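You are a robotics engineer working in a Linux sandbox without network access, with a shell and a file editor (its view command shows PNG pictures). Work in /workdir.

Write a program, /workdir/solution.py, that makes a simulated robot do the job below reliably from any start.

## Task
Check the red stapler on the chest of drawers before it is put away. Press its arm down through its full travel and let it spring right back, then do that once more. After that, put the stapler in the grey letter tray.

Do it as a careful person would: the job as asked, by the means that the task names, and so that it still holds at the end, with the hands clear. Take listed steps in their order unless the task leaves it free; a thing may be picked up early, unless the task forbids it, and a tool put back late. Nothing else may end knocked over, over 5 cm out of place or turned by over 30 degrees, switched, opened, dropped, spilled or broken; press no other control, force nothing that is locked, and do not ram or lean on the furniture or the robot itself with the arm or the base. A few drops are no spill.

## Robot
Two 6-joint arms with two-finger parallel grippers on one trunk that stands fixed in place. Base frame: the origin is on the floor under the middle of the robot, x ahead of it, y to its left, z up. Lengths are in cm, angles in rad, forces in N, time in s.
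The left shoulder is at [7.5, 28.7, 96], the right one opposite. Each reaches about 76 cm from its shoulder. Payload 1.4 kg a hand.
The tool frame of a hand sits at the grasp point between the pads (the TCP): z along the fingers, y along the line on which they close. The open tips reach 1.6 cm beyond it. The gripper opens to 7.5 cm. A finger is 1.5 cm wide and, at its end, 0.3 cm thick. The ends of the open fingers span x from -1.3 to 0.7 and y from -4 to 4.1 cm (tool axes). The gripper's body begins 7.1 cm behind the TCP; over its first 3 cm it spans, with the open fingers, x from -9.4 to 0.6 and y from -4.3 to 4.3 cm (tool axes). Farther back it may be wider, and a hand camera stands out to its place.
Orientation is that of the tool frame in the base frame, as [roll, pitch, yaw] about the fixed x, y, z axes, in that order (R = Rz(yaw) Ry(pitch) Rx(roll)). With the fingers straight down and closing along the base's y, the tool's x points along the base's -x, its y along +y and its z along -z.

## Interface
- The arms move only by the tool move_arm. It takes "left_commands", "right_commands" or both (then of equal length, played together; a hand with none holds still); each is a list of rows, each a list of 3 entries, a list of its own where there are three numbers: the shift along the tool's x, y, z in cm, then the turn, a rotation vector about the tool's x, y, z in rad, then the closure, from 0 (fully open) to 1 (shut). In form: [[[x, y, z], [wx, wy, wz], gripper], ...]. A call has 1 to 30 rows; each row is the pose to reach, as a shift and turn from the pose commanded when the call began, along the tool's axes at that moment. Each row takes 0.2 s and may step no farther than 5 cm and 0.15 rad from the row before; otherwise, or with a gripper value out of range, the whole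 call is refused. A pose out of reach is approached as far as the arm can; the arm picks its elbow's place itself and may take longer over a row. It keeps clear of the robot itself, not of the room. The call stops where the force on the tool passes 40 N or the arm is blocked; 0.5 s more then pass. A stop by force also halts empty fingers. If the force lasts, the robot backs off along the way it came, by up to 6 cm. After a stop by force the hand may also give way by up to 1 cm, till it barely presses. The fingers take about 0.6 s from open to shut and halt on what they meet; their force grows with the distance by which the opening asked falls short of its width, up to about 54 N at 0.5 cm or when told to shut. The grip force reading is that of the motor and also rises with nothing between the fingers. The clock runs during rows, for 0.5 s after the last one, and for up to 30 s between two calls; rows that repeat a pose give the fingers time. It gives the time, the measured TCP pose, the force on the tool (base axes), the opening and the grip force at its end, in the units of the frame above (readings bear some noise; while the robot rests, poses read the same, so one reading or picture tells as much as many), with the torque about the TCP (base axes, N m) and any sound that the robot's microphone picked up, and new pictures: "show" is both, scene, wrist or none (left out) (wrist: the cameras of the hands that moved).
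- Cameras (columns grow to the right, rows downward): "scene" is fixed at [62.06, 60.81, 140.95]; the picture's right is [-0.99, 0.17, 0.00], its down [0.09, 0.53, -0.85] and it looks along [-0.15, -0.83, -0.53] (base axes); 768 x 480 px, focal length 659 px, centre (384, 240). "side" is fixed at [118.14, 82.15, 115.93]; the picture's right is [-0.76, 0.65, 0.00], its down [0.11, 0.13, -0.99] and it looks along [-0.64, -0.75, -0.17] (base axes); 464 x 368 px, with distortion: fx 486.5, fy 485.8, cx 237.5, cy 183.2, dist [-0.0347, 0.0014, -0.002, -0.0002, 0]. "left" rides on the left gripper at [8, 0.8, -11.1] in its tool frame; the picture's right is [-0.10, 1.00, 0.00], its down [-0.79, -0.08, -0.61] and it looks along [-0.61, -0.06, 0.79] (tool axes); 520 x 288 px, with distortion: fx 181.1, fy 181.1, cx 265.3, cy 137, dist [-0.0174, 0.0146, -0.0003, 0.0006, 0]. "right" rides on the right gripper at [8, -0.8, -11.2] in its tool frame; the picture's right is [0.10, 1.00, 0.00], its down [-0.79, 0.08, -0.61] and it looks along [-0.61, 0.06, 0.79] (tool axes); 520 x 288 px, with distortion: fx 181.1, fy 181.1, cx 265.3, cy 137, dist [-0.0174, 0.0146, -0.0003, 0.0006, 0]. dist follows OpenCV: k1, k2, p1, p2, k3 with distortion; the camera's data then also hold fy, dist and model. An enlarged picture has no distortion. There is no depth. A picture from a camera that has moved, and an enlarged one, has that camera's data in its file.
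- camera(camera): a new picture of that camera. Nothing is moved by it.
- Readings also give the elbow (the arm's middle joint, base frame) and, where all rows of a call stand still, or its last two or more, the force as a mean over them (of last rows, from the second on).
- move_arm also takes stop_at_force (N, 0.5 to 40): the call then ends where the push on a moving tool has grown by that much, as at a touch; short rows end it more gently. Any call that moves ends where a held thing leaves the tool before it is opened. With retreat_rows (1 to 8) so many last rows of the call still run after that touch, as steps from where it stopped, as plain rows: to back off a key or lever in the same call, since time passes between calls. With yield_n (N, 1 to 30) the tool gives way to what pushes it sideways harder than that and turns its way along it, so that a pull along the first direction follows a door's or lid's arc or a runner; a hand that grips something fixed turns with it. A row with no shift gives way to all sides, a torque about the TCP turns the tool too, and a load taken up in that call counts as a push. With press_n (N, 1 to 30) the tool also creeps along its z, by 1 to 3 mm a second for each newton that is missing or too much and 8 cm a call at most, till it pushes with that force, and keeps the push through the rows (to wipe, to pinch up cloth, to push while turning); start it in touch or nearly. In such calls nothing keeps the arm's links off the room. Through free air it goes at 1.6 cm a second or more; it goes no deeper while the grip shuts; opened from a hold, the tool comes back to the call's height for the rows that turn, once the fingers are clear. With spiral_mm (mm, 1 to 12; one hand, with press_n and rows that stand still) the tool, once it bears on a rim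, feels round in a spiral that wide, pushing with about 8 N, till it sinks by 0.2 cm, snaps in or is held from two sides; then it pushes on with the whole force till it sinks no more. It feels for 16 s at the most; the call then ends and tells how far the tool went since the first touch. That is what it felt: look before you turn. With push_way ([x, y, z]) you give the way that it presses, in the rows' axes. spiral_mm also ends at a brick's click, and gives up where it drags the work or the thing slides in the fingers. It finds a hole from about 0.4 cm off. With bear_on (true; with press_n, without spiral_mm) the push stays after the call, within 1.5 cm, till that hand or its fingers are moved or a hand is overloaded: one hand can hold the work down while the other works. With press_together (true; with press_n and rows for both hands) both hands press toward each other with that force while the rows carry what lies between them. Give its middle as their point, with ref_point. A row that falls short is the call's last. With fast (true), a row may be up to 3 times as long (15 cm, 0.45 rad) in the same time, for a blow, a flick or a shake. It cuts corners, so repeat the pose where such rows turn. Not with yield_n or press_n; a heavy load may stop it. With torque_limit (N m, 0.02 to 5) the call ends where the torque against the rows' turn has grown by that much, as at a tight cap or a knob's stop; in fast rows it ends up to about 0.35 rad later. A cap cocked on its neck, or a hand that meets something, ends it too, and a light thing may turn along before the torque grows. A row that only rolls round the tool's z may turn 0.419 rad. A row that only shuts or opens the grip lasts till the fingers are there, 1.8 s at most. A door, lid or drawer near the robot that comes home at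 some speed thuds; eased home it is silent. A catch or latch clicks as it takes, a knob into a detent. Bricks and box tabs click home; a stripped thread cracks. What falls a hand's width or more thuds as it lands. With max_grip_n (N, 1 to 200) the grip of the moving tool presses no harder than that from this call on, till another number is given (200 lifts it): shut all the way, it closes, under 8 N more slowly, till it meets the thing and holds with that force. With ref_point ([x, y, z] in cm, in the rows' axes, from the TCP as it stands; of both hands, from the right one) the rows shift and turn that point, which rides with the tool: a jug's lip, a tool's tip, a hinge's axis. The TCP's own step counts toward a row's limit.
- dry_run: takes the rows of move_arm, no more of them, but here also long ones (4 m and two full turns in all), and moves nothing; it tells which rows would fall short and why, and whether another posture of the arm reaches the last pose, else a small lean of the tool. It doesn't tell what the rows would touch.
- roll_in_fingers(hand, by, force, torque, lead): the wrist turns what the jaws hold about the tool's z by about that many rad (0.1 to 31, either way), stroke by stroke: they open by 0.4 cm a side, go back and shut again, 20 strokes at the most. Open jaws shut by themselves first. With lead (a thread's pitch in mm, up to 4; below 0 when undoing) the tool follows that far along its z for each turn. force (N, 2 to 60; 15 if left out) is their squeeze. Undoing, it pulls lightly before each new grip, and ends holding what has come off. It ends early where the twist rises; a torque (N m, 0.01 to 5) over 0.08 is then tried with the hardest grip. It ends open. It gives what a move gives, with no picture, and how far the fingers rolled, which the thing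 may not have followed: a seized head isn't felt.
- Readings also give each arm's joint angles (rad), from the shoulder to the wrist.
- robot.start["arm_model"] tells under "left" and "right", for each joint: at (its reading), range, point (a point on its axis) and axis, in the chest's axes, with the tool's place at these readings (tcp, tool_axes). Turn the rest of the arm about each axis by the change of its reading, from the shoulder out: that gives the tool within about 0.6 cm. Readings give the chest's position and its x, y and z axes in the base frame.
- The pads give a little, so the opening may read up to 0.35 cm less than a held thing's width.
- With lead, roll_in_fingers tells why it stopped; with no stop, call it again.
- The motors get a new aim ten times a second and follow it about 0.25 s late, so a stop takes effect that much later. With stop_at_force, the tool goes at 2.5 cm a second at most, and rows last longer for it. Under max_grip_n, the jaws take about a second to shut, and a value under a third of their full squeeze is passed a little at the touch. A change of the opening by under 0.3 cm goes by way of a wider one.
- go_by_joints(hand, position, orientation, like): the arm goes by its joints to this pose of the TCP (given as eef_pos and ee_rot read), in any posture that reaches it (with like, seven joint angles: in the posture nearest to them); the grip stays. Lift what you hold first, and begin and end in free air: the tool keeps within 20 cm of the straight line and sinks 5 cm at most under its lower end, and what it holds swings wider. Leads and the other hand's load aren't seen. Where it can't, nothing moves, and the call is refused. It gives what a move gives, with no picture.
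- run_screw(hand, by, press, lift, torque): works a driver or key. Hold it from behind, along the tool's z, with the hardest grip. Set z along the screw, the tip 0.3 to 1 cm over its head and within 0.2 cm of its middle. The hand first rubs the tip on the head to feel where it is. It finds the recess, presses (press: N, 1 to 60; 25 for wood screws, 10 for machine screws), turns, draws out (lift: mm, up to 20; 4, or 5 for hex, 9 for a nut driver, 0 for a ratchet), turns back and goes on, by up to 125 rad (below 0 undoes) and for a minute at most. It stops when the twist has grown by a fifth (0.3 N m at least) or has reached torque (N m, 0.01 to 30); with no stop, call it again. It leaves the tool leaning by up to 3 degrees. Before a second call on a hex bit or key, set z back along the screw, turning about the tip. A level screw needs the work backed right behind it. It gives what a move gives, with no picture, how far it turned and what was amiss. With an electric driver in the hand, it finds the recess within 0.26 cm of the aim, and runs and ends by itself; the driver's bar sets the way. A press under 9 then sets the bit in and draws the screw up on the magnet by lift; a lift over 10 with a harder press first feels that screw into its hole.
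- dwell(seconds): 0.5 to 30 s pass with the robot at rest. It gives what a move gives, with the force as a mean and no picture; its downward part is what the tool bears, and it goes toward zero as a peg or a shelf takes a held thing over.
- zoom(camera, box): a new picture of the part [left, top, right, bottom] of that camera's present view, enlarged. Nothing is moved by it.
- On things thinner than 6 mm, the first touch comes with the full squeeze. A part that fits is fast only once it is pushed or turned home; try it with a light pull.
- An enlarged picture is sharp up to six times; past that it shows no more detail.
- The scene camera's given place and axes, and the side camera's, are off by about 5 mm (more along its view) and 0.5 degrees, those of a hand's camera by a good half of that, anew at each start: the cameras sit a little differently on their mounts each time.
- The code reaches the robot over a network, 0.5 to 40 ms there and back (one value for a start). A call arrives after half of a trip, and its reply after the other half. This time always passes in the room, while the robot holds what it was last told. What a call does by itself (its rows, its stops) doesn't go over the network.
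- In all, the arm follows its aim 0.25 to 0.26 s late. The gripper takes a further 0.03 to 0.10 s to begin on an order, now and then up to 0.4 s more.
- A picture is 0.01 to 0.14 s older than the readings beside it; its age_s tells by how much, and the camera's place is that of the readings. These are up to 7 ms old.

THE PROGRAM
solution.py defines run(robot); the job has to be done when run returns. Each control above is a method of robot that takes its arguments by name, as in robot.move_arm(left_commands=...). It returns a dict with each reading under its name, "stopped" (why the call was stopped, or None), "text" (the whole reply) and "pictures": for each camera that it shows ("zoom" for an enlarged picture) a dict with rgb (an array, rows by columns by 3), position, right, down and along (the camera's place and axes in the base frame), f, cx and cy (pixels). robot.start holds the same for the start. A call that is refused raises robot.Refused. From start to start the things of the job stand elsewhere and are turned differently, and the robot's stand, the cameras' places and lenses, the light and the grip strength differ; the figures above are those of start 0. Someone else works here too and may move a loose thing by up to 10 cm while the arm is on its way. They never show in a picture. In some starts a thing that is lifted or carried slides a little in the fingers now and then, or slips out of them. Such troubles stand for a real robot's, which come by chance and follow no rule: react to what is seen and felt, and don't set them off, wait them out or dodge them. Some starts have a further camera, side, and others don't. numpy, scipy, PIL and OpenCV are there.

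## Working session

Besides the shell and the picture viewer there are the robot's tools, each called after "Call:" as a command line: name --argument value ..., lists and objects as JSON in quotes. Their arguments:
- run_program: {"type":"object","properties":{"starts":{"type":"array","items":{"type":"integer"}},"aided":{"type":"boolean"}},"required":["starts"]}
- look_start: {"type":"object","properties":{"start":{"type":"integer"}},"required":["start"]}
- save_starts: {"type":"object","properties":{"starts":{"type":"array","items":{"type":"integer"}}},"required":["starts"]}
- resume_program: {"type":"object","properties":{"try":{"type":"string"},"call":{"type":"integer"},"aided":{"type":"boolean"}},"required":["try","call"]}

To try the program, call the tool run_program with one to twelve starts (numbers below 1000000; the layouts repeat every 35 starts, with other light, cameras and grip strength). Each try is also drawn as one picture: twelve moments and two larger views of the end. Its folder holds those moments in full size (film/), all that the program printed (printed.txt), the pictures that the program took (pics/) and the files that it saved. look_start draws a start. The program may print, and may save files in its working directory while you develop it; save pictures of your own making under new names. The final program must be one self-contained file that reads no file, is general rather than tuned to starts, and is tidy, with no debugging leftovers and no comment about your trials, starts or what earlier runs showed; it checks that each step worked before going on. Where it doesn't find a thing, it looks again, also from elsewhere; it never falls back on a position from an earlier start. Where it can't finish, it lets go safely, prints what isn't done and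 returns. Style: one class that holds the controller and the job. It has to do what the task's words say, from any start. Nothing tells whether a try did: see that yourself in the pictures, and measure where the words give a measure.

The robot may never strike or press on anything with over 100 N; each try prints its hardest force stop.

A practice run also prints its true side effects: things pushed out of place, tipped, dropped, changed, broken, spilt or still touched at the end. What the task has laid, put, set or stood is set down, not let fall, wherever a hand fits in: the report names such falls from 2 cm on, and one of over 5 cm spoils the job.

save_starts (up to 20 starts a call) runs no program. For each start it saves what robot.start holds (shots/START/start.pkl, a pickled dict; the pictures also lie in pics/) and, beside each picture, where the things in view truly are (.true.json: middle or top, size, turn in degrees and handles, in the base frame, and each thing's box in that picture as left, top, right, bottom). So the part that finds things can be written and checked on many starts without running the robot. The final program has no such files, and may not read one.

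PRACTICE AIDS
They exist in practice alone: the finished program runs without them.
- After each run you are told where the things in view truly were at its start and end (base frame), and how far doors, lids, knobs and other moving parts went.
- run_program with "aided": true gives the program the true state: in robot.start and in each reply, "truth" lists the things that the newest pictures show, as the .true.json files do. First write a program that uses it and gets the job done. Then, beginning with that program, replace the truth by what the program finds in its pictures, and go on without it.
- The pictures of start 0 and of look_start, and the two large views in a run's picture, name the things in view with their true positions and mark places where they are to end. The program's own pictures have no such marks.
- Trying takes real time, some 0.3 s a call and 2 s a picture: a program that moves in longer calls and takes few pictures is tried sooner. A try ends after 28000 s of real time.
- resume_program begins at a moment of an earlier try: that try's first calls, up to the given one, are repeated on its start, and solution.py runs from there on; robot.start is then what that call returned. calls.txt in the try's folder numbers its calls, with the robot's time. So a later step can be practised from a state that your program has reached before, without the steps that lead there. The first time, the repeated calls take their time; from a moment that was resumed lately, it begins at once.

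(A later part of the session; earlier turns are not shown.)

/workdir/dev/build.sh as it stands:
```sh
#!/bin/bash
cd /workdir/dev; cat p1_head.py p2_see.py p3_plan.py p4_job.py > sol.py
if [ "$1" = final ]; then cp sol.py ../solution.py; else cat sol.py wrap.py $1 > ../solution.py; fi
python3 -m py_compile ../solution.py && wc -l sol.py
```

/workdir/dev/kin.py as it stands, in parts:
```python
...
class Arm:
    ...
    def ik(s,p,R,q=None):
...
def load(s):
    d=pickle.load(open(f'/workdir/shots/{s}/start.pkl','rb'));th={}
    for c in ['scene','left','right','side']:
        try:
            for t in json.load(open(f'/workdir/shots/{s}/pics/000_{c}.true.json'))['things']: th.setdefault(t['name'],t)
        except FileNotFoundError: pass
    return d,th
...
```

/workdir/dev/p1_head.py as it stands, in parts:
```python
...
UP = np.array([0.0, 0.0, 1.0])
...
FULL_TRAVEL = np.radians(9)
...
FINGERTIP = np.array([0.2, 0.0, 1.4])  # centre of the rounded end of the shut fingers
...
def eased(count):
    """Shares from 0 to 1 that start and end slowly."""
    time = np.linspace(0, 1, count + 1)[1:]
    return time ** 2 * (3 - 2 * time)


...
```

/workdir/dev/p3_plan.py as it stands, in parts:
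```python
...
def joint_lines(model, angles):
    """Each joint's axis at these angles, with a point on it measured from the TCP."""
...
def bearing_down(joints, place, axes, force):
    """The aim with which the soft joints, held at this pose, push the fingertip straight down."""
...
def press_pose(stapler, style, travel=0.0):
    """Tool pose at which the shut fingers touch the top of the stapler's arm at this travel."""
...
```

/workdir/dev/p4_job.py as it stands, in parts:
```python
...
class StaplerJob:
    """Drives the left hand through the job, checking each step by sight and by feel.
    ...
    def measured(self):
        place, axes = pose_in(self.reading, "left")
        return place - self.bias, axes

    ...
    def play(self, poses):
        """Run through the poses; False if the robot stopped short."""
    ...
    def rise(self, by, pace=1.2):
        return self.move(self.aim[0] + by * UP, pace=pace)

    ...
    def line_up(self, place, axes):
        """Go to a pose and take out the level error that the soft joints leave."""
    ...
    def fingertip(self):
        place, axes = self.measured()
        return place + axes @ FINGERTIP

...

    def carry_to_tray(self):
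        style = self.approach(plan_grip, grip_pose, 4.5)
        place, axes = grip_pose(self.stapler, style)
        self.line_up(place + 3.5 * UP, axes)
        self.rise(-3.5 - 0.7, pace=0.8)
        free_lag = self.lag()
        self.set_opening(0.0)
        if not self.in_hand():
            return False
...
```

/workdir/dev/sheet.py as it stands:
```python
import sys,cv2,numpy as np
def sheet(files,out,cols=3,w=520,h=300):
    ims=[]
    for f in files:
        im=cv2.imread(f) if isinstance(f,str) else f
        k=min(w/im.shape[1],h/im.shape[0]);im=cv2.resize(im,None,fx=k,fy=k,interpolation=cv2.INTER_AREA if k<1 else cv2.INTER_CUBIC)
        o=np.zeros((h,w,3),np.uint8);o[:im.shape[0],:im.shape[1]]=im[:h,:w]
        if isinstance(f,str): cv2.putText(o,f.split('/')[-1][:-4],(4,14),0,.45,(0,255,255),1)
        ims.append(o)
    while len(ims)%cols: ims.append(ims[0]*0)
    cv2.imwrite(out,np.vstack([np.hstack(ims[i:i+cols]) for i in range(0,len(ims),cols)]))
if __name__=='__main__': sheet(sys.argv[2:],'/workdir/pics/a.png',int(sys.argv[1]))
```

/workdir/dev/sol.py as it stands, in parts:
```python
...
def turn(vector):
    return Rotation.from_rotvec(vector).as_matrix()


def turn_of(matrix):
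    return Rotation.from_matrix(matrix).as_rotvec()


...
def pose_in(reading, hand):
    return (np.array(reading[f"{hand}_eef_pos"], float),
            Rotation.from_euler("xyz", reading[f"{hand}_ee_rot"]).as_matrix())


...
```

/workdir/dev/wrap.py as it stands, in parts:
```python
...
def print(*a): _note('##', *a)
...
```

```bash
cd /workdir && cut -c1-330 runs/007_start22/trace.txt | tail -n 6; echo; cut -c1-330 runs/007_start0/trace.txt | grep -v zoom | tail -n 12; echo;  grep -v zoom runs/007_start25/trace.txt | sed 's/<press_twice//; s/carry_to_tray/C/; s/TRUE //' | cut -c1-190 | sed -n '7,200p'
```

```text
   hand [69.05  2.42 84.51] d[-0.36  0.29  0.31] [ 0.4  1.5 -1.4] c7 e0.92 f0.97 v0.81
13 19.5 line_up<stroke<press_twice [69.42  2.35 87.92] e [-0.03 -0.03 -0.07] F [12.0, -5.9, -0.4] w 0.0 TRUE [69.2, 1.8, 81.6] y158.0 t0 z80.0 a-0.0
14 zoom scene close_up<close_ups<stroke TRUE [69.2, 1.8, 81.6] y158.0 t0 z80.0 a-0.0
15 zoom side close_up<close_ups<stroke TRUE [69.2, 1.8, 81.6] y158.0 t0 z80.0 a-0.0
16 23.4 stroke<press_twice [70.54  1.37 86.89] e [ 4.79 -2.64 10.1 ] F [1.3, -0.2, 1.4] w 0.0 TRUE [69.2, 1.8, 81.6] y158.0 t0 z80.0 a0.8 !! stopped in row 14 (left hand): the arm was blocked (hand on something outside); the commanded pose is now the measured one ['heard: thud', 'stops so far: 1', 'stopped in row 14 (left hand):
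## Stopped: row 1 steps farther than a row can; nothing moved

   hand [67.09  2.6  84.54] d[ 1.21 -0.63  0.35] [ 1.3 -3.  -1.2] c6 e0.98 f0.97 v0.53
18 camera scene tray_stayed<approach<press_twice TRUE [65.9, 1.4, 81.6] y150.0 t0 z80.0 a-0.0
19 camera side tray_stayed<approach<press_twice TRUE [65.9, 1.4, 81.6] y150.0 t0 z80.0 a-0.0
## tray {'scene': (np.float64(0.6), array([0., 0., 0.])), 'side': (np.float64(0.66), array([0., 0., 0.]))}
## plan plan_press [1.5  0.   1.05 0.44] 2.5
20 36.7 approach<press_twice [66.18  2.96 89.94] e [ 0.02 -0.    0.66] F [-14.8, 7.4, -0.5] w 0.0 TRUE [65.9, 1.4, 81.6] y150.0 t0 z80.0 a-0.0
21 camera left fit_from_hand<_fit<look_closely TRUE [65.9, 1.4, 81.6] y150.0 t0 z80.0 a-0.0
   hand [64.96  3.52 83.71] d[-0.92  0.3  -0.49] [ 1.4 -4.2 -0.1] c5 e0.98 f0.98 v0.47
22 38.3 line_up<stroke<press_twice [65.36  3.2  87.56] e [ 0.12 -0.05 -0.42] F [12.7, -5.9, -0.5] w 0.0 TRUE [65.9, 1.4, 81.6] y150.0 t0 z80.0 a-0.0
25 41.7 stroke<press_twice [65.73  2.94 85.43] e [ 4.02 -1.98  8.45] F [6.0, -1.8, 6.5] w 0.0 TRUE [65.9, 1.4, 81.6] y150.0 t0 z80.0 a9.0 !! None ['heard: thud']
26 43.7 stroke<press_twice [66.7   2.9  86.82] e [ 6.79 -2.91 12.73] F [-7.4, 4.3, 0.2] w 0.0 TRUE [65.9, 1.4, 81.6] y150.0 t0 z80.0 a2.7 !! stopped in row 5 (left hand): the arm was blocked (hand on something outside); the commanded pose is now the measured one ['stops so far: 1', 'stopped in row 5 (left hand): the arm was bloc
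## Stopped: row 1 steps farther than a row can; nothing moved

5 6.0 park_right_hand [ 23.62  49.05 101.99] e  F [-0.9, 0.2, -0.2] w 7.49 [57.6, 13.9, 81.6] y-62.0 t0 z80.0 a-0.0
## plan plan_press [3.5  3.14 0.52 0.  ] 0.3
6 11.7 travel<approach [54.81 16.01 99.04] e [-0.    0.37  0.04] F [2.8, 0.5, 0.3] w 7.49 [57.6, 13.9, 81.6] y-62.0 t0 z80.0 a-0.0
7 14.0 travel<approach [57.   15.43 92.63] e [-0.1   0.3   0.53] F [-3.9, 0.9, 0.0] w 7.49 [57.6, 13.9, 81.6] y-62.0 t0 z80.0 a-0.0
8 camera left fit_from_hand<_fit<look_closely [57.6, 13.9, 81.6] y-62.0 t0 z80.0 a-0.0
   hand [57.29 13.05 83.95] d[-1.18  0.54 -0.25] [-0.2 -0.5  1.6] c3 e1.00 f0.96 v0.81
9 camera scene tray_stayed<approach [57.6, 13.9, 81.6] y-62.0 t0 z80.0 a-0.0
10 camera side tray_stayed<approach [57.6, 13.9, 81.6] y-62.0 t0 z80.0 a-0.0
## tray {'scene': (np.float64(0.55), array([0., 0., 0.])), 'side': (np.float64(0.66), array([0., 0., 0.]))}
## plan plan_press [3.5  3.14 0.42 0.  ] 0.2
11 16.5 approach [56.71 15.86 89.51] e [ 0.12 -0.05 -0.38] F [5.6, -0.1, 0.4] w 0.0 [57.6, 13.9, 81.6] y-62.0 t0 z80.0 a-0.0
12 camera left fit_from_hand<_fit<look_closely [57.6, 13.9, 81.6] y-62.0 t0 z80.0 a-0.0
   hand [58.56 12.71 84.19] d[ 0.1   0.2  -0.01] [ 0.7 -0.3  0.1] c9 e0.88 f0.90 v0.82
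13 17.9 line_up<stroke [56.64 16.02 88.47] e [-0.04 -0.09 -0.13] F [8.2, -2.2, 0.8] w 0.0 [57.6, 13.9, 81.6] y-62.0 t0 z80.0 a-0.0
16 21.3 stroke [56.3  16.57 86.11] e [ 1.63 -0.66  3.52] F [-3.8, 0.7, 7.8] w 0.0 [57.6, 13.9, 81.6] y-62.0 t0 z80.0 a9.0 !! None ['heard: thud']
17 22.8 stroke [56.3  16.62 86.05] e [ 2.36 -0.9   4.63] F [-4.2, 0.1, 10.9] w 0.0 [57.6, 13.9, 81.6] y-62.0 t0 z80.0 a9.0
20 25.9 stroke [56.68 16.11 91.09] e [ 0.    0.   -0.01] F [-4.7, 0.7, -2.0] w 0.0 [57.6, 13.9, 81.6] y-62.0 t0 z80.0 a-0.0
## stroke [0.15 0.11 0.22] [0.2  0.09 0.16] [True, False] {'side': 8.8} {'side': 0.0}
23 camera left fit_from_hand<_fit<look_closely [57.6, 13.9, 81.6] y-62.0 t0 z80.0 a-0.0
   hand [58.58 12.85 84.1 ] d[ 0.02  0.14 -0.1 ] [ 0.3 -0.   0.2] c5 e0.94 f0.94 v0.83
24 27.7 line_up<stroke [56.67 16.11 88.65] e [-0.02 -0.13  0.06] F [3.4, -1.1, 1.5] w 0.0 [57.6, 13.9, 81.6] y-62.0 t0 z80.0 a-0.0
27 31.0 stroke [56.29 16.68 86.2 ] e [ 1.67 -0.69  3.65] F [-3.0, -1.0, 10.4] w 0.0 [57.6, 13.9, 81.6] y-62.0 t0 z80.0 a9.0 !! None ['heard: thud']
28 32.6 stroke [56.33 16.7  86.14] e [ 2.46 -0.96  4.76] F [0.2, -0.6, 13.2] w 0.0 [57.6, 13.9, 81.6] y-62.0 t0 z80.0 a9.0
31 35.7 stroke [56.72 16.1  90.94] e [ 0.03 -0.14 -0.15] F [-4.4, 1.4, -1.5] w 0.0 [57.6, 13.9, 81.6] y-62.0 t0 z80.0 a-0.0
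## stroke [0.14 0.14 0.32] [0.15 0.1  0.25] [True, False] {'side': 8.8} {'side': -0.0}
34 camera left fit_from_hand<_fit<look_closely [57.6, 13.9, 81.6] y-62.0 t0 z80.0 a-0.0
   hand [58.59 12.75 84.26] d[ 0.01 -0.1   0.06] [ 1.1 -0.2 -0.1] c6 e0.92 f0.93 v0.83
## plan plan_grip [0.   3.14 0.73 7.5 ] 0.3
35 38.8 travel<approach<C [57.05 15.42 91.29] e [-0.08  0.05 -0.71] F [6.2, -1.6, 0.2] w 7.49 [57.6, 13.9, 81.6] y-62.0 t0 z80.0 a-0.0
36 camera left fit_from_hand<_fit<look_closely [57.6, 13.9, 81.6] y-62.0 t0 z80.0 a-0.0
   hand [58.6  12.83 84.23] d[0.01 0.08 0.03] [ 1.1 -0.5 -0.3] c5 e0.98 f0.95 v0.77
37 camera scene tray_stayed<approach<C [57.6, 13.9, 81.6] y-62.0 t0 z80.0 a-0.0
38 camera side tray_stayed<approach<C [57.6, 13.9, 81.6] y-62.0 t0 z80.0 a-0.0
## tray {'scene': (np.float64(0.45), array([0., 0., 0.])), 'side': (np.float64(0.62), array([0., 0., 0.]))}
## plan plan_grip [0.   3.14 0.73 7.5 ] 0.3
39 42.2 approach<C [58.43 13.01 88.58] e [-0.17  0.19  0.29] F [-1.8, 1.1, 0.6] w 7.49 [57.6, 13.9, 81.6] y-62.0 t0 z80.0 a-0.0
40 camera left fit_from_hand<_fit<look_closely [57.6, 13.9, 81.6] y-62.0 t0 z80.0 a-0.0
   hand [58.46 12.59 84.11] d[-0.14 -0.24 -0.09] [ 1.8 -1.8 -0.5] c5 e0.96 f0.96 v0.76
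41 43.6 line_up<C [58.65 12.71 88.06] e [0.19 0.13 0.76] F [3.7, 0.2, 2.3] w 7.49 [57.6, 13.9, 81.6] y-62.0 t0 z80.0 a-0.0
42 45.8 rise<C [58.74 12.77 83.74] e [0.28 0.19 0.64] F [-6.8, 1.5, 1.7] w 7.49 [57.6, 13.9, 81.6] y-62.0 t0 z80.0 a-0.0
43 47.5 set_opening<C [58.83 12.69 83.79] e [0.37 0.11 0.69] F [-2.4, 1.3, 0.6] w 3.5 [57.6, 13.8, 81.6] y-63.0 t1 z80.0 a-0.0
44 camera left fit_from_hand<_fit<held_pose [57.6, 13.8, 81.6] y-63.0 t1 z80.0 a-0.0
   hand [58.35 12.46 84.52] d[-0.11 -0.13  0.32] [ 3.2 -0.9 -2.3] c5 e1.00 f0.96 v0.57
45 50.7 rise<C [57.83 13.03 93.06] e [-0.63  0.45 -2.54] F [-1.0, -0.1, -5.9] w 3.46 [56.4, 14.4, 87.8] y-63.0 t1 z86.2 a-0.0
46 camera left fit_from_hand<_fit<held_pose [56.4, 14.4, 87.8] y-63.0 t1 z86.2 a-0.0
   hand [57.37 13.1  90.46] d[-0.03  0.33 -3.35] [-3.1  1.6  1.6] c17 e0.88 f0.96 v0.73
## held [-0.49 -0.52 -0.56] [2.36 0.26 2.39] [-3.35 -1.58  0.86]
47 55.0 C [ 51.22 -11.56  94.42] e [-0.4   0.47 -1.18] F [-7.2, 7.3, -4.4] w 3.46 [49.6, -10.4, 89.0] y-28.0 t3 z87.3 a-0.0
48 camera scene tray_stayed<C [49.6, -10.4, 89.0] y-28.0 t3 z87.3 a-0.0
49 camera side tray_stayed<C [49.6, -10.4, 89.0] y-28.0 t3 z87.3 a-0.0
## tray {'scene': (np.float64(0.63), array([0., 0., 0.])), 'side': (np.float64(0.73), array([0., 0., 0.]))}
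50 58.1 C [ 51.96 -12.14  87.25] e [ 0.31 -0.07  0.05] F [6.4, -5.1, 2.4] w 3.46 [50.4, -11.0, 82.1] y-27.0 t2 z80.4 a1.9
51 camera left fit_from_hand<_fit<held_pose [50.4, -11.0, 82.1] y-27.0 t2 z80.4 a1.9
   hand [ 51.83 -12.33  84.43] d[ 0.1  -0.02 -0.21] [-1.8 -2.7  0.7] c9 e0.81 f0.96 v0.71
## held [2.42 0.29 2.61] [-5.12  1.13  1.65]
52 59.3 rise<C [ 52.18 -12.3   87.15] e [ 0.53 -0.23  0.65] F [7.4, -6.7, 0.1] w 3.46 [50.7, -11.2, 82.1] y-27.0 t2 z80.4 a2.4
53 60.4 rise<C [ 52.41 -12.41  87.02] e [ 0.76 -0.34  1.22] F [-1.0, 1.5, 2.5] w 3.46 [50.9, -11.3, 82.0] y-27.0 t2 z80.4 a3.0
54 61.9 set_opening [ 52.18 -12.21  86.82] e [ 0.53 -0.14  1.02] F [-2.7, 4.2, 1.0] w 6.24 [50.9, -11.3, 82.0] y-27.0 t0 z80.4 a-0.0
55 64.5 rise [ 51.83 -11.9   95.1 ] e [0.18 0.17 0.3 ] F [-10.0, 11.3, -3.2] w 6.24 [50.9, -11.3, 82.0] y-27.0 t0 z80.4 a-0.0
56 camera left fit_from_hand<_fit<look_closely [50.9, -11.3, 82.0] y-27.0 t0 z80.4 a-0.0
   hand [ 53.01 -13.09  84.3 ] d[ 0.66 -0.45 -0.3 ] [-0.2 -0.2 -0.8] c2 e1.00 f0.95 v0.34
57 66.3 rise<travel [ 50.83 -10.87  97.87] e [ 0.23  0.12 -1.13] F [-1.9, 1.5, -1.7] w 6.24 [50.9, -11.3, 82.0] y-27.0 t0 z80.4 a-0.0
58 70.4 travel [ 37.81  18.65 100.57] e [ 0.11 -0.11 -0.25] F [2.0, -1.2, 0.4] w 6.24 [50.9, -11.3, 82.0] y-27.0 t0 z80.4 a-0.0
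59 74.5 travel [ 24.79  48.25 102.66] e [-0.01 -0.26  0.02] F [-1.9, -3.1, -3.6] w 6.24 [50.9, -11.3, 82.0] y-27.0 t0 z80.4 a-0.0
60 camera scene tray_stayed [50.9, -11.3, 82.0] y-27.0 t0 z80.4 a-0.0
61 camera side tray_stayed [50.9, -11.3, 82.0] y-27.0 t0 z80.4 a-0.0
## tray {'scene': (np.float64(0.73), array([ 1.25, -1.25,  0.  ])), 'side': (np.float64(0.76), array([ 1.5 , -1.5 , -0.02]))}
62 camera scene look_from_afar [50.9, -11.3, 82.0] y-27.0 t0 z80.4 a-0.0
   far [ 52.19 -13.17  80.  ] [ -0.   0. 152.] b15 c4 e1.00 f0.90 v0.90
   far [ 52.1  -13.13  80.  ] [ -0.   1. 153.] b14 c6 e0.95 f0.97 v0.86
64 camera side look_from_afar [50.9, -11.3, 82.0] y-27.0 t0 z80.4 a-0.0
   far [ 50.21 -14.39  80.  ] [ -0.   0. 154.] b39 c5 e1.00 f0.82 v1.10
   far [ 50.32 -14.11  80.  ] [ -0.   0. 153.] b32 c3 e1.00 f0.96 v0.98
## carried True True [-1.07 -0.51] ['scene', 'side']
```

View /workdir/runs/007_start25/film.png

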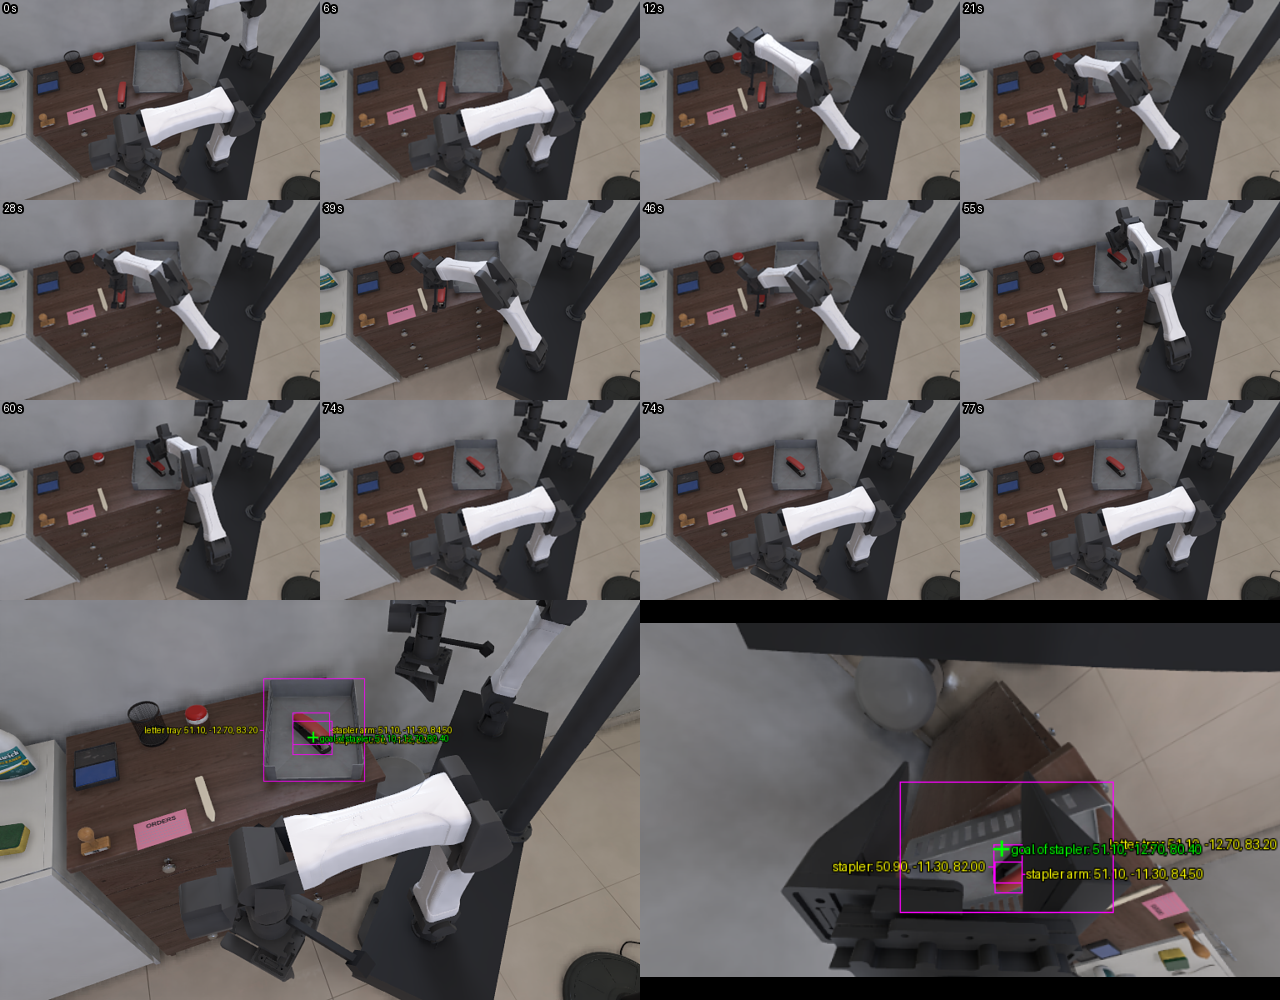

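```bash
cd /workdir/dev && ls ../runs/007_start25/pics | grep left.png; python3 - <<'EOF'
from kin import *
from sol import *
np.set_printoptions(precision=3,suppress=True,linewidth=200)
for r in ['006_start0','006_start22','006_start14','007_start0','007_start22','007_start8','007_start14']:
    L=pickle.load(open(f'/workdir/runs/{r}/log.pkl','rb'));st=L[0][2];A=Arm(st,'left');p,R=pose_in(st,'left');out=[]
    for n,(name,kw,rep) in enumerate(L):
        if 'left_commands' in kw:
            row=kw['left_commands'][-1];p=p+R@row[0];R=R@turn(row[1]);q=np.delete(rep['left_joint angles'],2)
            qc,ok=A.ik(p,R,q);pm,Rm=pose_in(rep,'left')
            if np.linalg.norm(p-pm)>5: out.append((r,n,qc-q,round(float(np.linalg.norm(p-pm)),1),round(float(np.linalg.norm(turn_of(R.T@Rm))),3),rep['time'],bool(rep['stopped'])))
    for o in out[-2:]:print(*o)
L=pickle.load(open('/workdir/runs/007_start25/log.pkl','rb'))
for n in (48,51,56,60):
    T=L[n][2]['truth'];T=T['things'] if isinstance(T,dict) else T
    print(n,[t['centre'] for t in T if t['name']=='letter tray'])
for n in (43,45,47):print(L[n][2]['left_gripper_force'])
L=pickle.load(open('/workdir/runs/007_start22/log.pkl','rb'));print(L[16][2]['text'][-900:])
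EOF
for r in 007_start8 007_start14; do grep -E "## (stroke|held)" ../runs/$r/trace.txt; done
python3 sheet.py 2 $(ls ../runs/007_start25/pics/*left.png | tail -5 | head -4)
```

```text
000_left.png
010_left.png
014_left.png
026_left.png
039_left.png
041_left.png
045_left.png
050_left.png
052_left.png
058_left.png
064_left.png
006_start0 20 [ 0.004  0.068  0.041  0.144 -0.004 -0.001] 10.0 0.252 25.4 False
006_start0 21 [ 0.002  0.077  0.038  0.155 -0.004 -0.001] 10.8 0.271 26.6 False
006_start22 20 [0.001 0.064 0.024 0.115 0.001 0.001] 8.4 0.203 26.8 False
006_start22 21 [0.001 0.066 0.033 0.129 0.003 0.001] 9.3 0.228 27.9 False
006_start14 20 [ 0.006  0.06   0.036  0.096 -0.009  0.007] 7.3 0.195 24.6 False
006_start14 21 [ 0.008  0.069  0.04   0.099 -0.009  0.008] 8.1 0.21 25.7 False
007_start0 25 [-0.002  0.063  0.053  0.135 -0.009  0.011] 9.6 0.252 41.7 False
007_start0 26 [ 0.001  0.096  0.057  0.259 -0.02   0.025] 14.7 0.415 43.7 True
007_start22 16 [-0.004  0.075  0.037  0.203  0.011  0.013] 11.5 0.318 23.4 True
007_start8 29 [ 0.004  0.079  0.036  0.073  0.064 -0.006] 7.6 0.192 33.1 False
007_start8 30 [ 0.002  0.1    0.047  0.104  0.084 -0.008] 10.0 0.261 34.6 False
007_start14 28 [-0.006  0.06   0.031  0.095  0.029 -0.001] 6.5 0.187 32.1 False
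007_start14 29 [-0.007  0.082  0.038  0.128  0.046 -0.001] 8.6 0.254 33.7 False
48 [[49.6, -11.5, 83.2]]
51 [[50.6, -12.4, 83.2]]
56 [[51.1, -12.7, 83.2]]
60 [[51.1, -12.7, 83.2]]
60.0
59.0
58.9
 [70.55, 0.36, 87.04]
left_ee_rot: [2.44, 0.941, 1.749]
left_wrist_force: [1.3, -0.2, 1.4]
left_wrist_torque: [-0.07, -0.05, -0.03]
left_grip_width: 0.0
left_gripper_force: 33.8
left_joint angles: [0.428, 1.182, 0.0, 0.812, 0.049, 1.431, -0.511]
left_elbow: [30.0, 19.0, 105.99]
right_eef_pos: [22.01, -23.06, 99.0]
right_ee_rot: [-3.129, 0.004, -3.141]
right_wrist_force: [0.2, 0.5, -0.6]
right_wrist_torque: [0.03, -0.04, 0.01]
right_grip_width: 7.5
right_gripper_force: 0.0
right_joint angles: [0.339, -0.215, 0.0, 1.976, 1.381, 1.583, 0.339]
right_elbow: [2.61, -31.2, 121.8]
left joints allow a turn about the tool's z of: [1.571, -2.618]
chest position: [0.01, 0.0, 95.99]
chest axes: [[1.0, 0.0, 0.0001], [0.0, 1.0, 0.0], [-0.0001, 0.0, 1.0]]
heard: thud
stops so far: 1
stopped in row 14 (left hand): the arm was blocked (hand on something outside); the commanded pose is now the measured one
## stroke [0.04 0.08 0.84] [-0.02  0.24  0.65] [True, False] {'scene': 8.8, 'side': 8.2} {'scene': -0.3, 'side': -0.5}
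## stroke [0.09 0.29 0.75] [0.05 0.31 0.64] [True, False] {'scene': 9.5, 'side': 8.8} {'scene': 0.3, 'side': -0.0}
## held [-3.3  -0.95  1.61] [-0.06 -0.03 -0.  ] [ 1.   -0.27 -0.8 ]
## held [-0.38  0.02  0.28] [-0.2  -0.82  0.6 ]
## stroke [ 0.65 -0.22  0.06] [ 0.79 -0.35 -0.11] [True, False] {'scene': 8.9, 'side': 8.7} {'scene': 0.1, 'side': -0.1}
## stroke [0.39 0.18 0.14] [ 0.51 -0.15 -0.05] [True, False] {'scene': 8.9, 'side': 8.7} {'scene': 0.2, 'side': 0.0}
## held [-1.87  0.03  1.87] [-0.06 -0.04  0.08] [ 0.8   0.15 -0.41]
## held [-0.06  0.01  0.37] [ 0.93  1.16 -1.31]
```

View /workdir/pics/a.png

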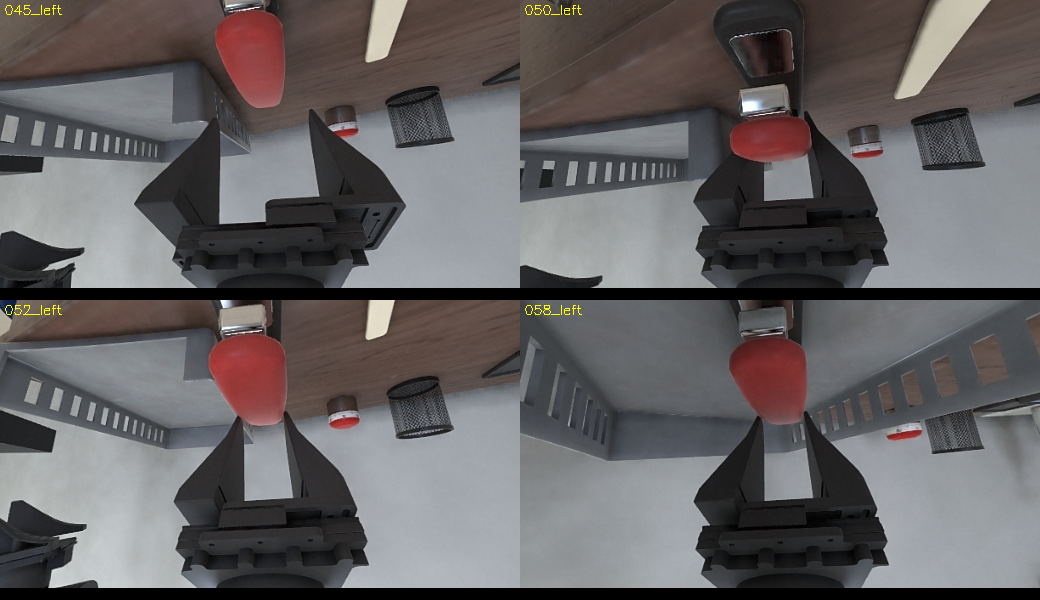

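```bash
cd /workdir/dev && cat > x_block.py <<'EOF'
def _stroke(self, style):
    style = style.copy(); style[0] = max(style[0], 2.5)
    touch, axes = press_pose(self.stapler, style)
    bottom = press_pose(self.stapler, style, FULL_TRAVEL)[0]
    self.line_up(touch + 1.2 * UP, axes)
    top = self.aim[0]; way = bottom - touch - 1.2 * UP
    joints = joint_lines(self.robot.start["arm_model"]["left"], self.reading["left_joint angles"])
    aim_at = lambda e: bearing_down(joints, top + way * min(e / 6.0, 1.0), axes, e)
    effort = 0
    for harder in list(np.arange(2, 7, 1.0)) + list(np.arange(7, 19, 0.5)):
        ok = self.play([aim_at(effort + s * (harder - effort)) for s in eased(4)]); effort = harder
        p, R = self.measured(); a = aim_at(effort)
        print('E', effort, ok, round(np.linalg.norm(p - a[0]), 2), round(np.linalg.norm(turn_of(R.T @ a[1])), 3), self.stapler["axes"].T @ (self.fingertip() - bottom - axes @ FINGERTIP), self.reading['left_wrist_force'][2], [t['now'] for t in self.reading['truth'] if t['name']=='stapler arm'] if isinstance(self.reading['truth'], list) else [t['now'] for t in self.reading['truth']['things'] if t['name']=='stapler arm'], 'thud' in self.reading['text'])
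        if not ok: break
    self.rise(5); self.rise(-1)
    print('before sync', self.measured()[0] - self.aim[0], turn_of(self.measured()[1].T @ self.aim[1]))
    self.reading = self.robot.go_by_joints(hand="left", position=(self.aim[0] + self.bias).tolist(), orientation=Rotation.from_matrix(self.aim[1]).as_euler("xyz").tolist(), like=self.reading["left_joint angles"])
    self.rise(3); self.rise(-3)
    print('after sync', self.measured()[0] - self.aim[0], turn_of(self.measured()[1].T @ self.aim[1]))
    return False
StaplerJob.stroke = _stroke
EOF
./build.sh x_block.py
```

```text
809 sol.py
```

Call:
run_program --starts '[22,6]' --aided true

```text
start 22: the program ran to its end; ended at 37 s after 25 calls; force stops 0; side effects: none; picture: runs/008_start22/film.png
truly, at the start (base frame, cm): stapler arm middle [69.1, 1.8, 84.1], turned to -0.0 degrees (shut 0.0, open 9.0); stapler middle [69.2, 1.8, 81.6], turned 158.0 degrees; tray top [57.8, -15.4, 80.4], turned -135.0 degrees; letter tray middle [57.8, -15.4, 83.2], turned -135.0 degrees
truly, at the end (base frame, cm): stapler arm middle [69.1, 1.8, 84.1], turned to -0.0 degrees (shut 0.0, open 9.0); stapler middle [69.2, 1.8, 81.6], turned 158.0 degrees; tray top [57.8, -15.4, 80.4], turned -135.0 degrees; dial middle [82.7, -2.1, 84.8], turned to 0.0 degrees (shut 0.0, open 355.0); kitchen timer middle [82.7, -2.1, 81.7], turned -135.0 degrees; cream paper creaser middle [73.3, 12.3, 80.3], turned 138.0 degrees; letter tray middle [57.8, -15.4, 83.2], turned -135.0 degrees; pen pot middle [91.9, 7.1, 84.9], turned 135.0 degrees; top chest drawer middle [66.4, 9.9, 67.9], slid to 0.0 (shut 0.0, open 34.3); index card middle [77.6, 24.2, 80.1], turned -133.0 degrees; ink pad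 middle [99.0, 22.6, 80.8], turned -135.0 degrees; rubber stamp middle [88.2, 34.8, 83.9], turned -135.0 degrees; second chest drawer middle [66.4, 10.0, 51.5], slid to 0.0 (shut 0.0, open 34.3)
truly, parts that move: stapler arm turns from 0 (shut) to 9 (open) degrees: -0 at the start, -0 to 9 on the way, -0 at the end; dial turns from 0 (shut) to 355 (open) degrees: 0 at the start, 0 to 0 on the way, 0 at the end; top chest drawer slides from 0 (shut) to 343 (open) mm: 0 at the start, 0 to 0 on the way, 0 at the end; second chest drawer slides from 0 (shut) to 343 (open) mm: 0 at the start, 0 to 0 on the way, 0 at the end
## Stopped: the stapler's arm did not go through its travel

start 6: the program ran to its end; ended at 56 s after 42 calls; force stops 0; side effects: none; picture: runs/008_start6/film.png
truly, at the start (base frame, cm): stapler arm middle [65.0, 4.7, 84.1], turned to -0.0 degrees (shut 0.0, open 9.0); stapler middle [64.8, 4.7, 81.6], turned -28.0 degrees; tray top [54.6, -13.2, 80.4], turned -141.0 degrees; letter tray middle [54.6, -13.2, 83.2], turned -141.0 degrees
truly, at the end (base frame, cm): stapler arm middle [65.1, 4.6, 84.1], turned to -0.0 degrees (shut 0.0, open 9.0); stapler middle [65.0, 4.7, 81.6], turned -28.0 degrees; tray top [54.6, -13.2, 80.4], turned -141.0 degrees; cream paper creaser middle [73.2, 12.4, 80.3], turned 138.0 degrees; top chest drawer middle [66.4, 9.9, 67.9], slid to 0.0 (shut 0.0, open 34.3); letter tray middle [54.6, -13.2, 83.2], turned -141.0 degrees; dial middle [82.7, -2.1, 84.8], turned to 0.0 degrees (shut 0.0, open 355.0); kitchen timer middle [82.7, -2.1, 81.7], turned -135.0 degrees; index card middle [77.6, 24.3, 80.1], turned -133.0 degrees; pen pot middle [91.9, 7.1, 84.9], turned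 135.0 degrees; second chest drawer middle [66.4, 10.0, 51.5], slid to 0.0 (shut 0.0, open 34.3); rubber stamp middle [88.2, 34.9, 83.9], turned -135.0 degrees; ink pad middle [99.0, 22.6, 80.8], turned -135.0 degrees
truly, parts that move: stapler arm turns from 0 (shut) to 9 (open) degrees: -0 at the start, -0 to 9 on the way, -0 at the end; dial turns from 0 (shut) to 355 (open) degrees: 0 at the start, 0 to 0 on the way, 0 at the end; top chest drawer slides from 0 (shut) to 343 (open) mm: 0 at the start, 0 to 0 on the way, 0 at the end; second chest drawer slides from 0 (shut) to 343 (open) mm: 0 at the start, 0 to 0 on the way, 0 at the end
## Stopped: the stapler's arm did not go through its travel
```

```bash
cd /workdir/runs && for r in 008_start22 008_start6; do grep -E "## (E|bef|aft|plan)" $r/trace.txt | cut -c1-150; tail -n 6 $r/trace.txt | head -2 | cut -c1-250; done
```

```text
## plan plan_press [1.5  6.11 1.05 0.44] 2.6
## plan plan_press [1.5  6.11 1.05 0.44] 2.9
## E 2.0 True 2.28 0.05 [-0.56 -0.07  1.48] 1.8 [0.4] False
## E 3.0 True 3.54 0.086 [-0.41 -0.11  1.02] 1.8 [3.0] False
## E 4.0 True 4.99 0.121 [-0.31 -0.17  0.79] 3.1 [4.8] False
## E 5.0 True 6.29 0.159 [-0.1  -0.19  0.36] 4.2 [7.1] False
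## E 6.0 True 7.57 0.193 [ 0.02 -0.21 -0.05] 6.1 [9.0] True
## E 7.0 True 8.89 0.244 [ 0.41 -0.24 -0.13] 5.6 [9.0] False
## E 7.5 False 11.29 0.326 [ 1.41 -0.43  1.45] 1.3 [0.9] False
## before sync [-0.73  0.36 -2.59] [-0.04 -0.07  0.01]
## after sync [-0.14  0.06 -0.9 ] [-0.01 -0.01  0.  ]
## before sync [-0.73  0.36 -2.59] [-0.04 -0.07  0.01]
23 33.6 _stroke<press_twice [71.24  1.15 89.51] e  F [12.2, -5.8, -0.6] w 0.0 TRUE [69.2, 1.8, 81.6] y158.0 t0 z80.0 a-0.0 !! None ['stops so far: 1']
## plan plan_press [3.5  3.14 0.68 0.  ] 0.5
## plan plan_press [3.5  3.14 0.73 0.  ] 0.5
## E 2.0 True 1.46 0.039 [-0.21 -0.16  1.5 ] 3.1 [4.8] False
## E 3.0 True 2.32 0.063 [-0.08 -0.1   1.09] 4.6 [6.7] False
## E 4.0 True 3.22 0.085 [ 0.03 -0.05  0.7 ] 4.4 [9.0] True
## E 5.0 True 4.39 0.113 [ 0.06 -0.11  0.59] 5.7 [9.0] False
## E 6.0 True 5.59 0.143 [ 0.05 -0.06  0.51] 7.1 [9.0] False
## E 7.0 True 6.39 0.165 [ 0.06 -0.06  0.46] 9.2 [9.0] False
## E 7.5 True 6.8 0.176 [ 0.06 -0.08  0.45] 9.7 [9.0] False
## E 8.0 True 7.2 0.186 [ 0.06 -0.07  0.42] 10.2 [9.0] False
## E 8.5 True 7.57 0.198 [ 0.07 -0.06  0.38] 8.9 [9.0] False
## E 9.0 True 7.99 0.21 [ 0.06 -0.11  0.37] 10.9 [9.0] False
## E 9.5 True 8.38 0.222 [ 0.06 -0.1   0.35] 11.3 [9.0] False
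## E 10.0 True 8.73 0.233 [ 0.08 -0.08  0.29] 10.1 [9.0] False
## E 10.5 True 9.15 0.247 [ 0.07 -0.05  0.3 ] 11.4 [9.0] False
## E 11.0 True 9.55 0.259 [ 0.05 -0.1   0.27] 13.6 [9.0] False
## E 11.5 True 9.84 0.266 [ 0.16 -0.13  0.19] 12.0 [9.0] False
## E 12.0 True 10.26 0.278 [ 0.14 -0.08  0.2 ] 13.3 [9.0] False
## E 12.5 True 10.7 0.288 [ 0.07 -0.11  0.19] 13.7 [9.0] False
## E 13.0 True 11.05 0.302 [ 0.11 -0.1   0.16] 15.6 [9.0] False
## E 13.5 True 11.36 0.31 [ 0.19 -0.03  0.09] 14.3 [9.0] False
## E 14.0 True 11.76 0.316 [ 0.17 -0.06  0.07] 14.9 [9.0] False
## E 14.5 True 12.12 0.328 [ 0.18 -0.02  0.02] 15.1 [9.0] False
## E 15.0 True 12.52 0.342 [ 0.15 -0.07  0.01] 18.0 [9.0] False
## E 15.5 True 12.88 0.354 [ 0.18 -0.07 -0.02] 17.6 [9.0] False
## E 16.0 False 14.59 0.398 [-0.41 -0.19  1.23] 2.1 [6.3] False
## before sync [-0.34  0.18 -0.59] [-0.   -0.03  0.  ]
## after sync [-0.05  0.12 -0.58] [-0.   -0.02  0.  ]
## before sync [-0.34  0.18 -0.59] [-0.   -0.03  0.  ]
40 53.0 _stroke<press_twice [60.05  7.16 90.09] e  F [-2.1, -0.2, 0.1] w 0.0 TRUE [65.0, 4.7, 81.6] y-28.0 t0 z80.0 a-0.0 !! None ['stops so far: 1']
```

```bash
cd /workdir/dev && python3 - <<'EOF'
from kin import *
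from sol import *
np.set_printoptions(precision=3,suppress=True,linewidth=200)
for r in ['008_start22','008_start6','006_start0','007_start0']:
    L=pickle.load(open(f'/workdir/runs/{r}/log.pkl','rb'));st=L[0][2];A=Arm(st,'left');p,R=pose_in(st,'left');out=[]
    for n,(name,kw,rep) in enumerate(L):
        if 'left_commands' in kw:
            row=kw['left_commands'][-1];p=p+R@row[0];R=R@turn(row[1]);q=np.delete(rep['left_joint angles'],2)
            qc,ok=A.ik(p,R,q);pm,Rm=pose_in(rep,'left')
            if np.linalg.norm(p-pm)>5: out.append((r,n,qc-q,q,p-pm,p,rep['left_wrist_force'],bool(rep['stopped'])))
            if rep['stopped']:break
    for o in out[-3:]:print(*o)
EOF
grep stopped ../runs/008_start*/trace.txt | cut -c1-330
```

```text
008_start22 18 [-0.003  0.062  0.015  0.114  0.002  0.008] [ 0.426  1.269  0.649  0.187  1.438 -0.51 ] [-2.814  1.455 -6.876] [67.976  2.055 78.704] [-11.4, 4.1, 6.1] False
008_start22 19 [-0.003  0.058  0.03   0.153  0.002  0.009] [ 0.426  1.285  0.634  0.169  1.438 -0.51 ] [-3.714  1.871 -7.861] [67.416  2.301 77.619] [4.9, -2.6, 5.6] False
008_start22 20 [-0.003  0.067  0.031  0.226  0.007  0.011] [ 0.426  1.281  0.634  0.106  1.433 -0.511] [-4.802  2.537 -9.896] [67.128  2.427 77.084] [1.7, -1.0, 1.3] True
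008_start6 35 [0.001 0.12  0.072 0.153 0.006 0.   ] [ 0.398  0.916  1.077  0.438  1.513 -0.068] [ -6.79    2.928 -10.105] [54.34   9.018 76.255] [0.6, -0.1, 18.0] False
008_start6 36 [0.001 0.124 0.07  0.162 0.008 0.   ] [ 0.398  0.916  1.08   0.436  1.511 -0.068] [ -7.031   3.033 -10.358] [54.079  9.133 75.972] [0.8, -0.2, 17.6] False
008_start6 37 [0.003 0.138 0.085 0.175 0.006 0.   ] [ 0.396  0.906  1.066  0.429  1.513 -0.068] [ -7.834   3.299 -11.856] [53.816  9.249 75.694] [-4.0, 2.0, 2.1] True
006_start0 19 [ 0.002  0.063  0.034  0.133 -0.004 -0.001] [ 0.445  1.124  1.002 -0.206  1.477 -0.063] [-3.287  1.337 -8.317] [66.073 -0.293 78.993] [-4.2, 1.6, 7.5] False
006_start0 20 [ 0.004  0.068  0.041  0.144 -0.004 -0.001] [ 0.443  1.141  0.993 -0.237  1.477 -0.063] [-3.707  1.467 -9.157] [66.073 -0.293 77.993] [-1.3, 0.9, 8.4] False
006_start0 21 [ 0.002  0.077  0.038  0.155 -0.004 -0.001] [ 0.445  1.154  0.993 -0.267  1.477 -0.063] [-3.907  1.577 -9.987] [66.073 -0.293 76.993] [-4.7, 1.7, 8.9] False
007_start0 25 [-0.002  0.063  0.053  0.135 -0.009  0.011] [ 0.485  1.066  0.956  0.08   1.52  -0.466] [-4.022  1.982 -8.45 ] [63.188  1.052 79.39 ] [6.0, -1.8, 6.5] False
007_start0 26 [ 0.001  0.096  0.057  0.259 -0.02   0.025] [ 0.482  1.061  0.962  0.014  1.529 -0.475] [ -6.79    2.908 -12.731] [61.39   1.938 76.499] [-7.4, 4.3, 0.2] True
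../runs/008_start22/trace.txt:20 29.5 _stroke<press_twice [71.92  0.89 86.85] e [ 4.8  -2.54  9.9 ] F [1.7, -1.0, 1.3] w 0.0 TRUE [69.2, 1.8, 81.6] y158.0 t0 z80.0 a0.9 !! stopped in row 4 (left hand): the arm was blocked (hand on something outside); the commanded pose is now the measured one ['stops so far: 1', 'stopped in row 
../runs/008_start6/trace.txt:37 49.2 _stroke<press_twice [60.15  7.06 86.91] e [ 7.83 -3.3  11.86] F [-4.0, 2.0, 2.1] w 0.0 TRUE [65.0, 4.7, 81.6] y-28.0 t0 z80.0 a6.3 !! stopped in row 4 (left hand): the arm was blocked (hand on something outside); the commanded pose is now the measured one ['stops so far: 1', 'stopped in row 4
```

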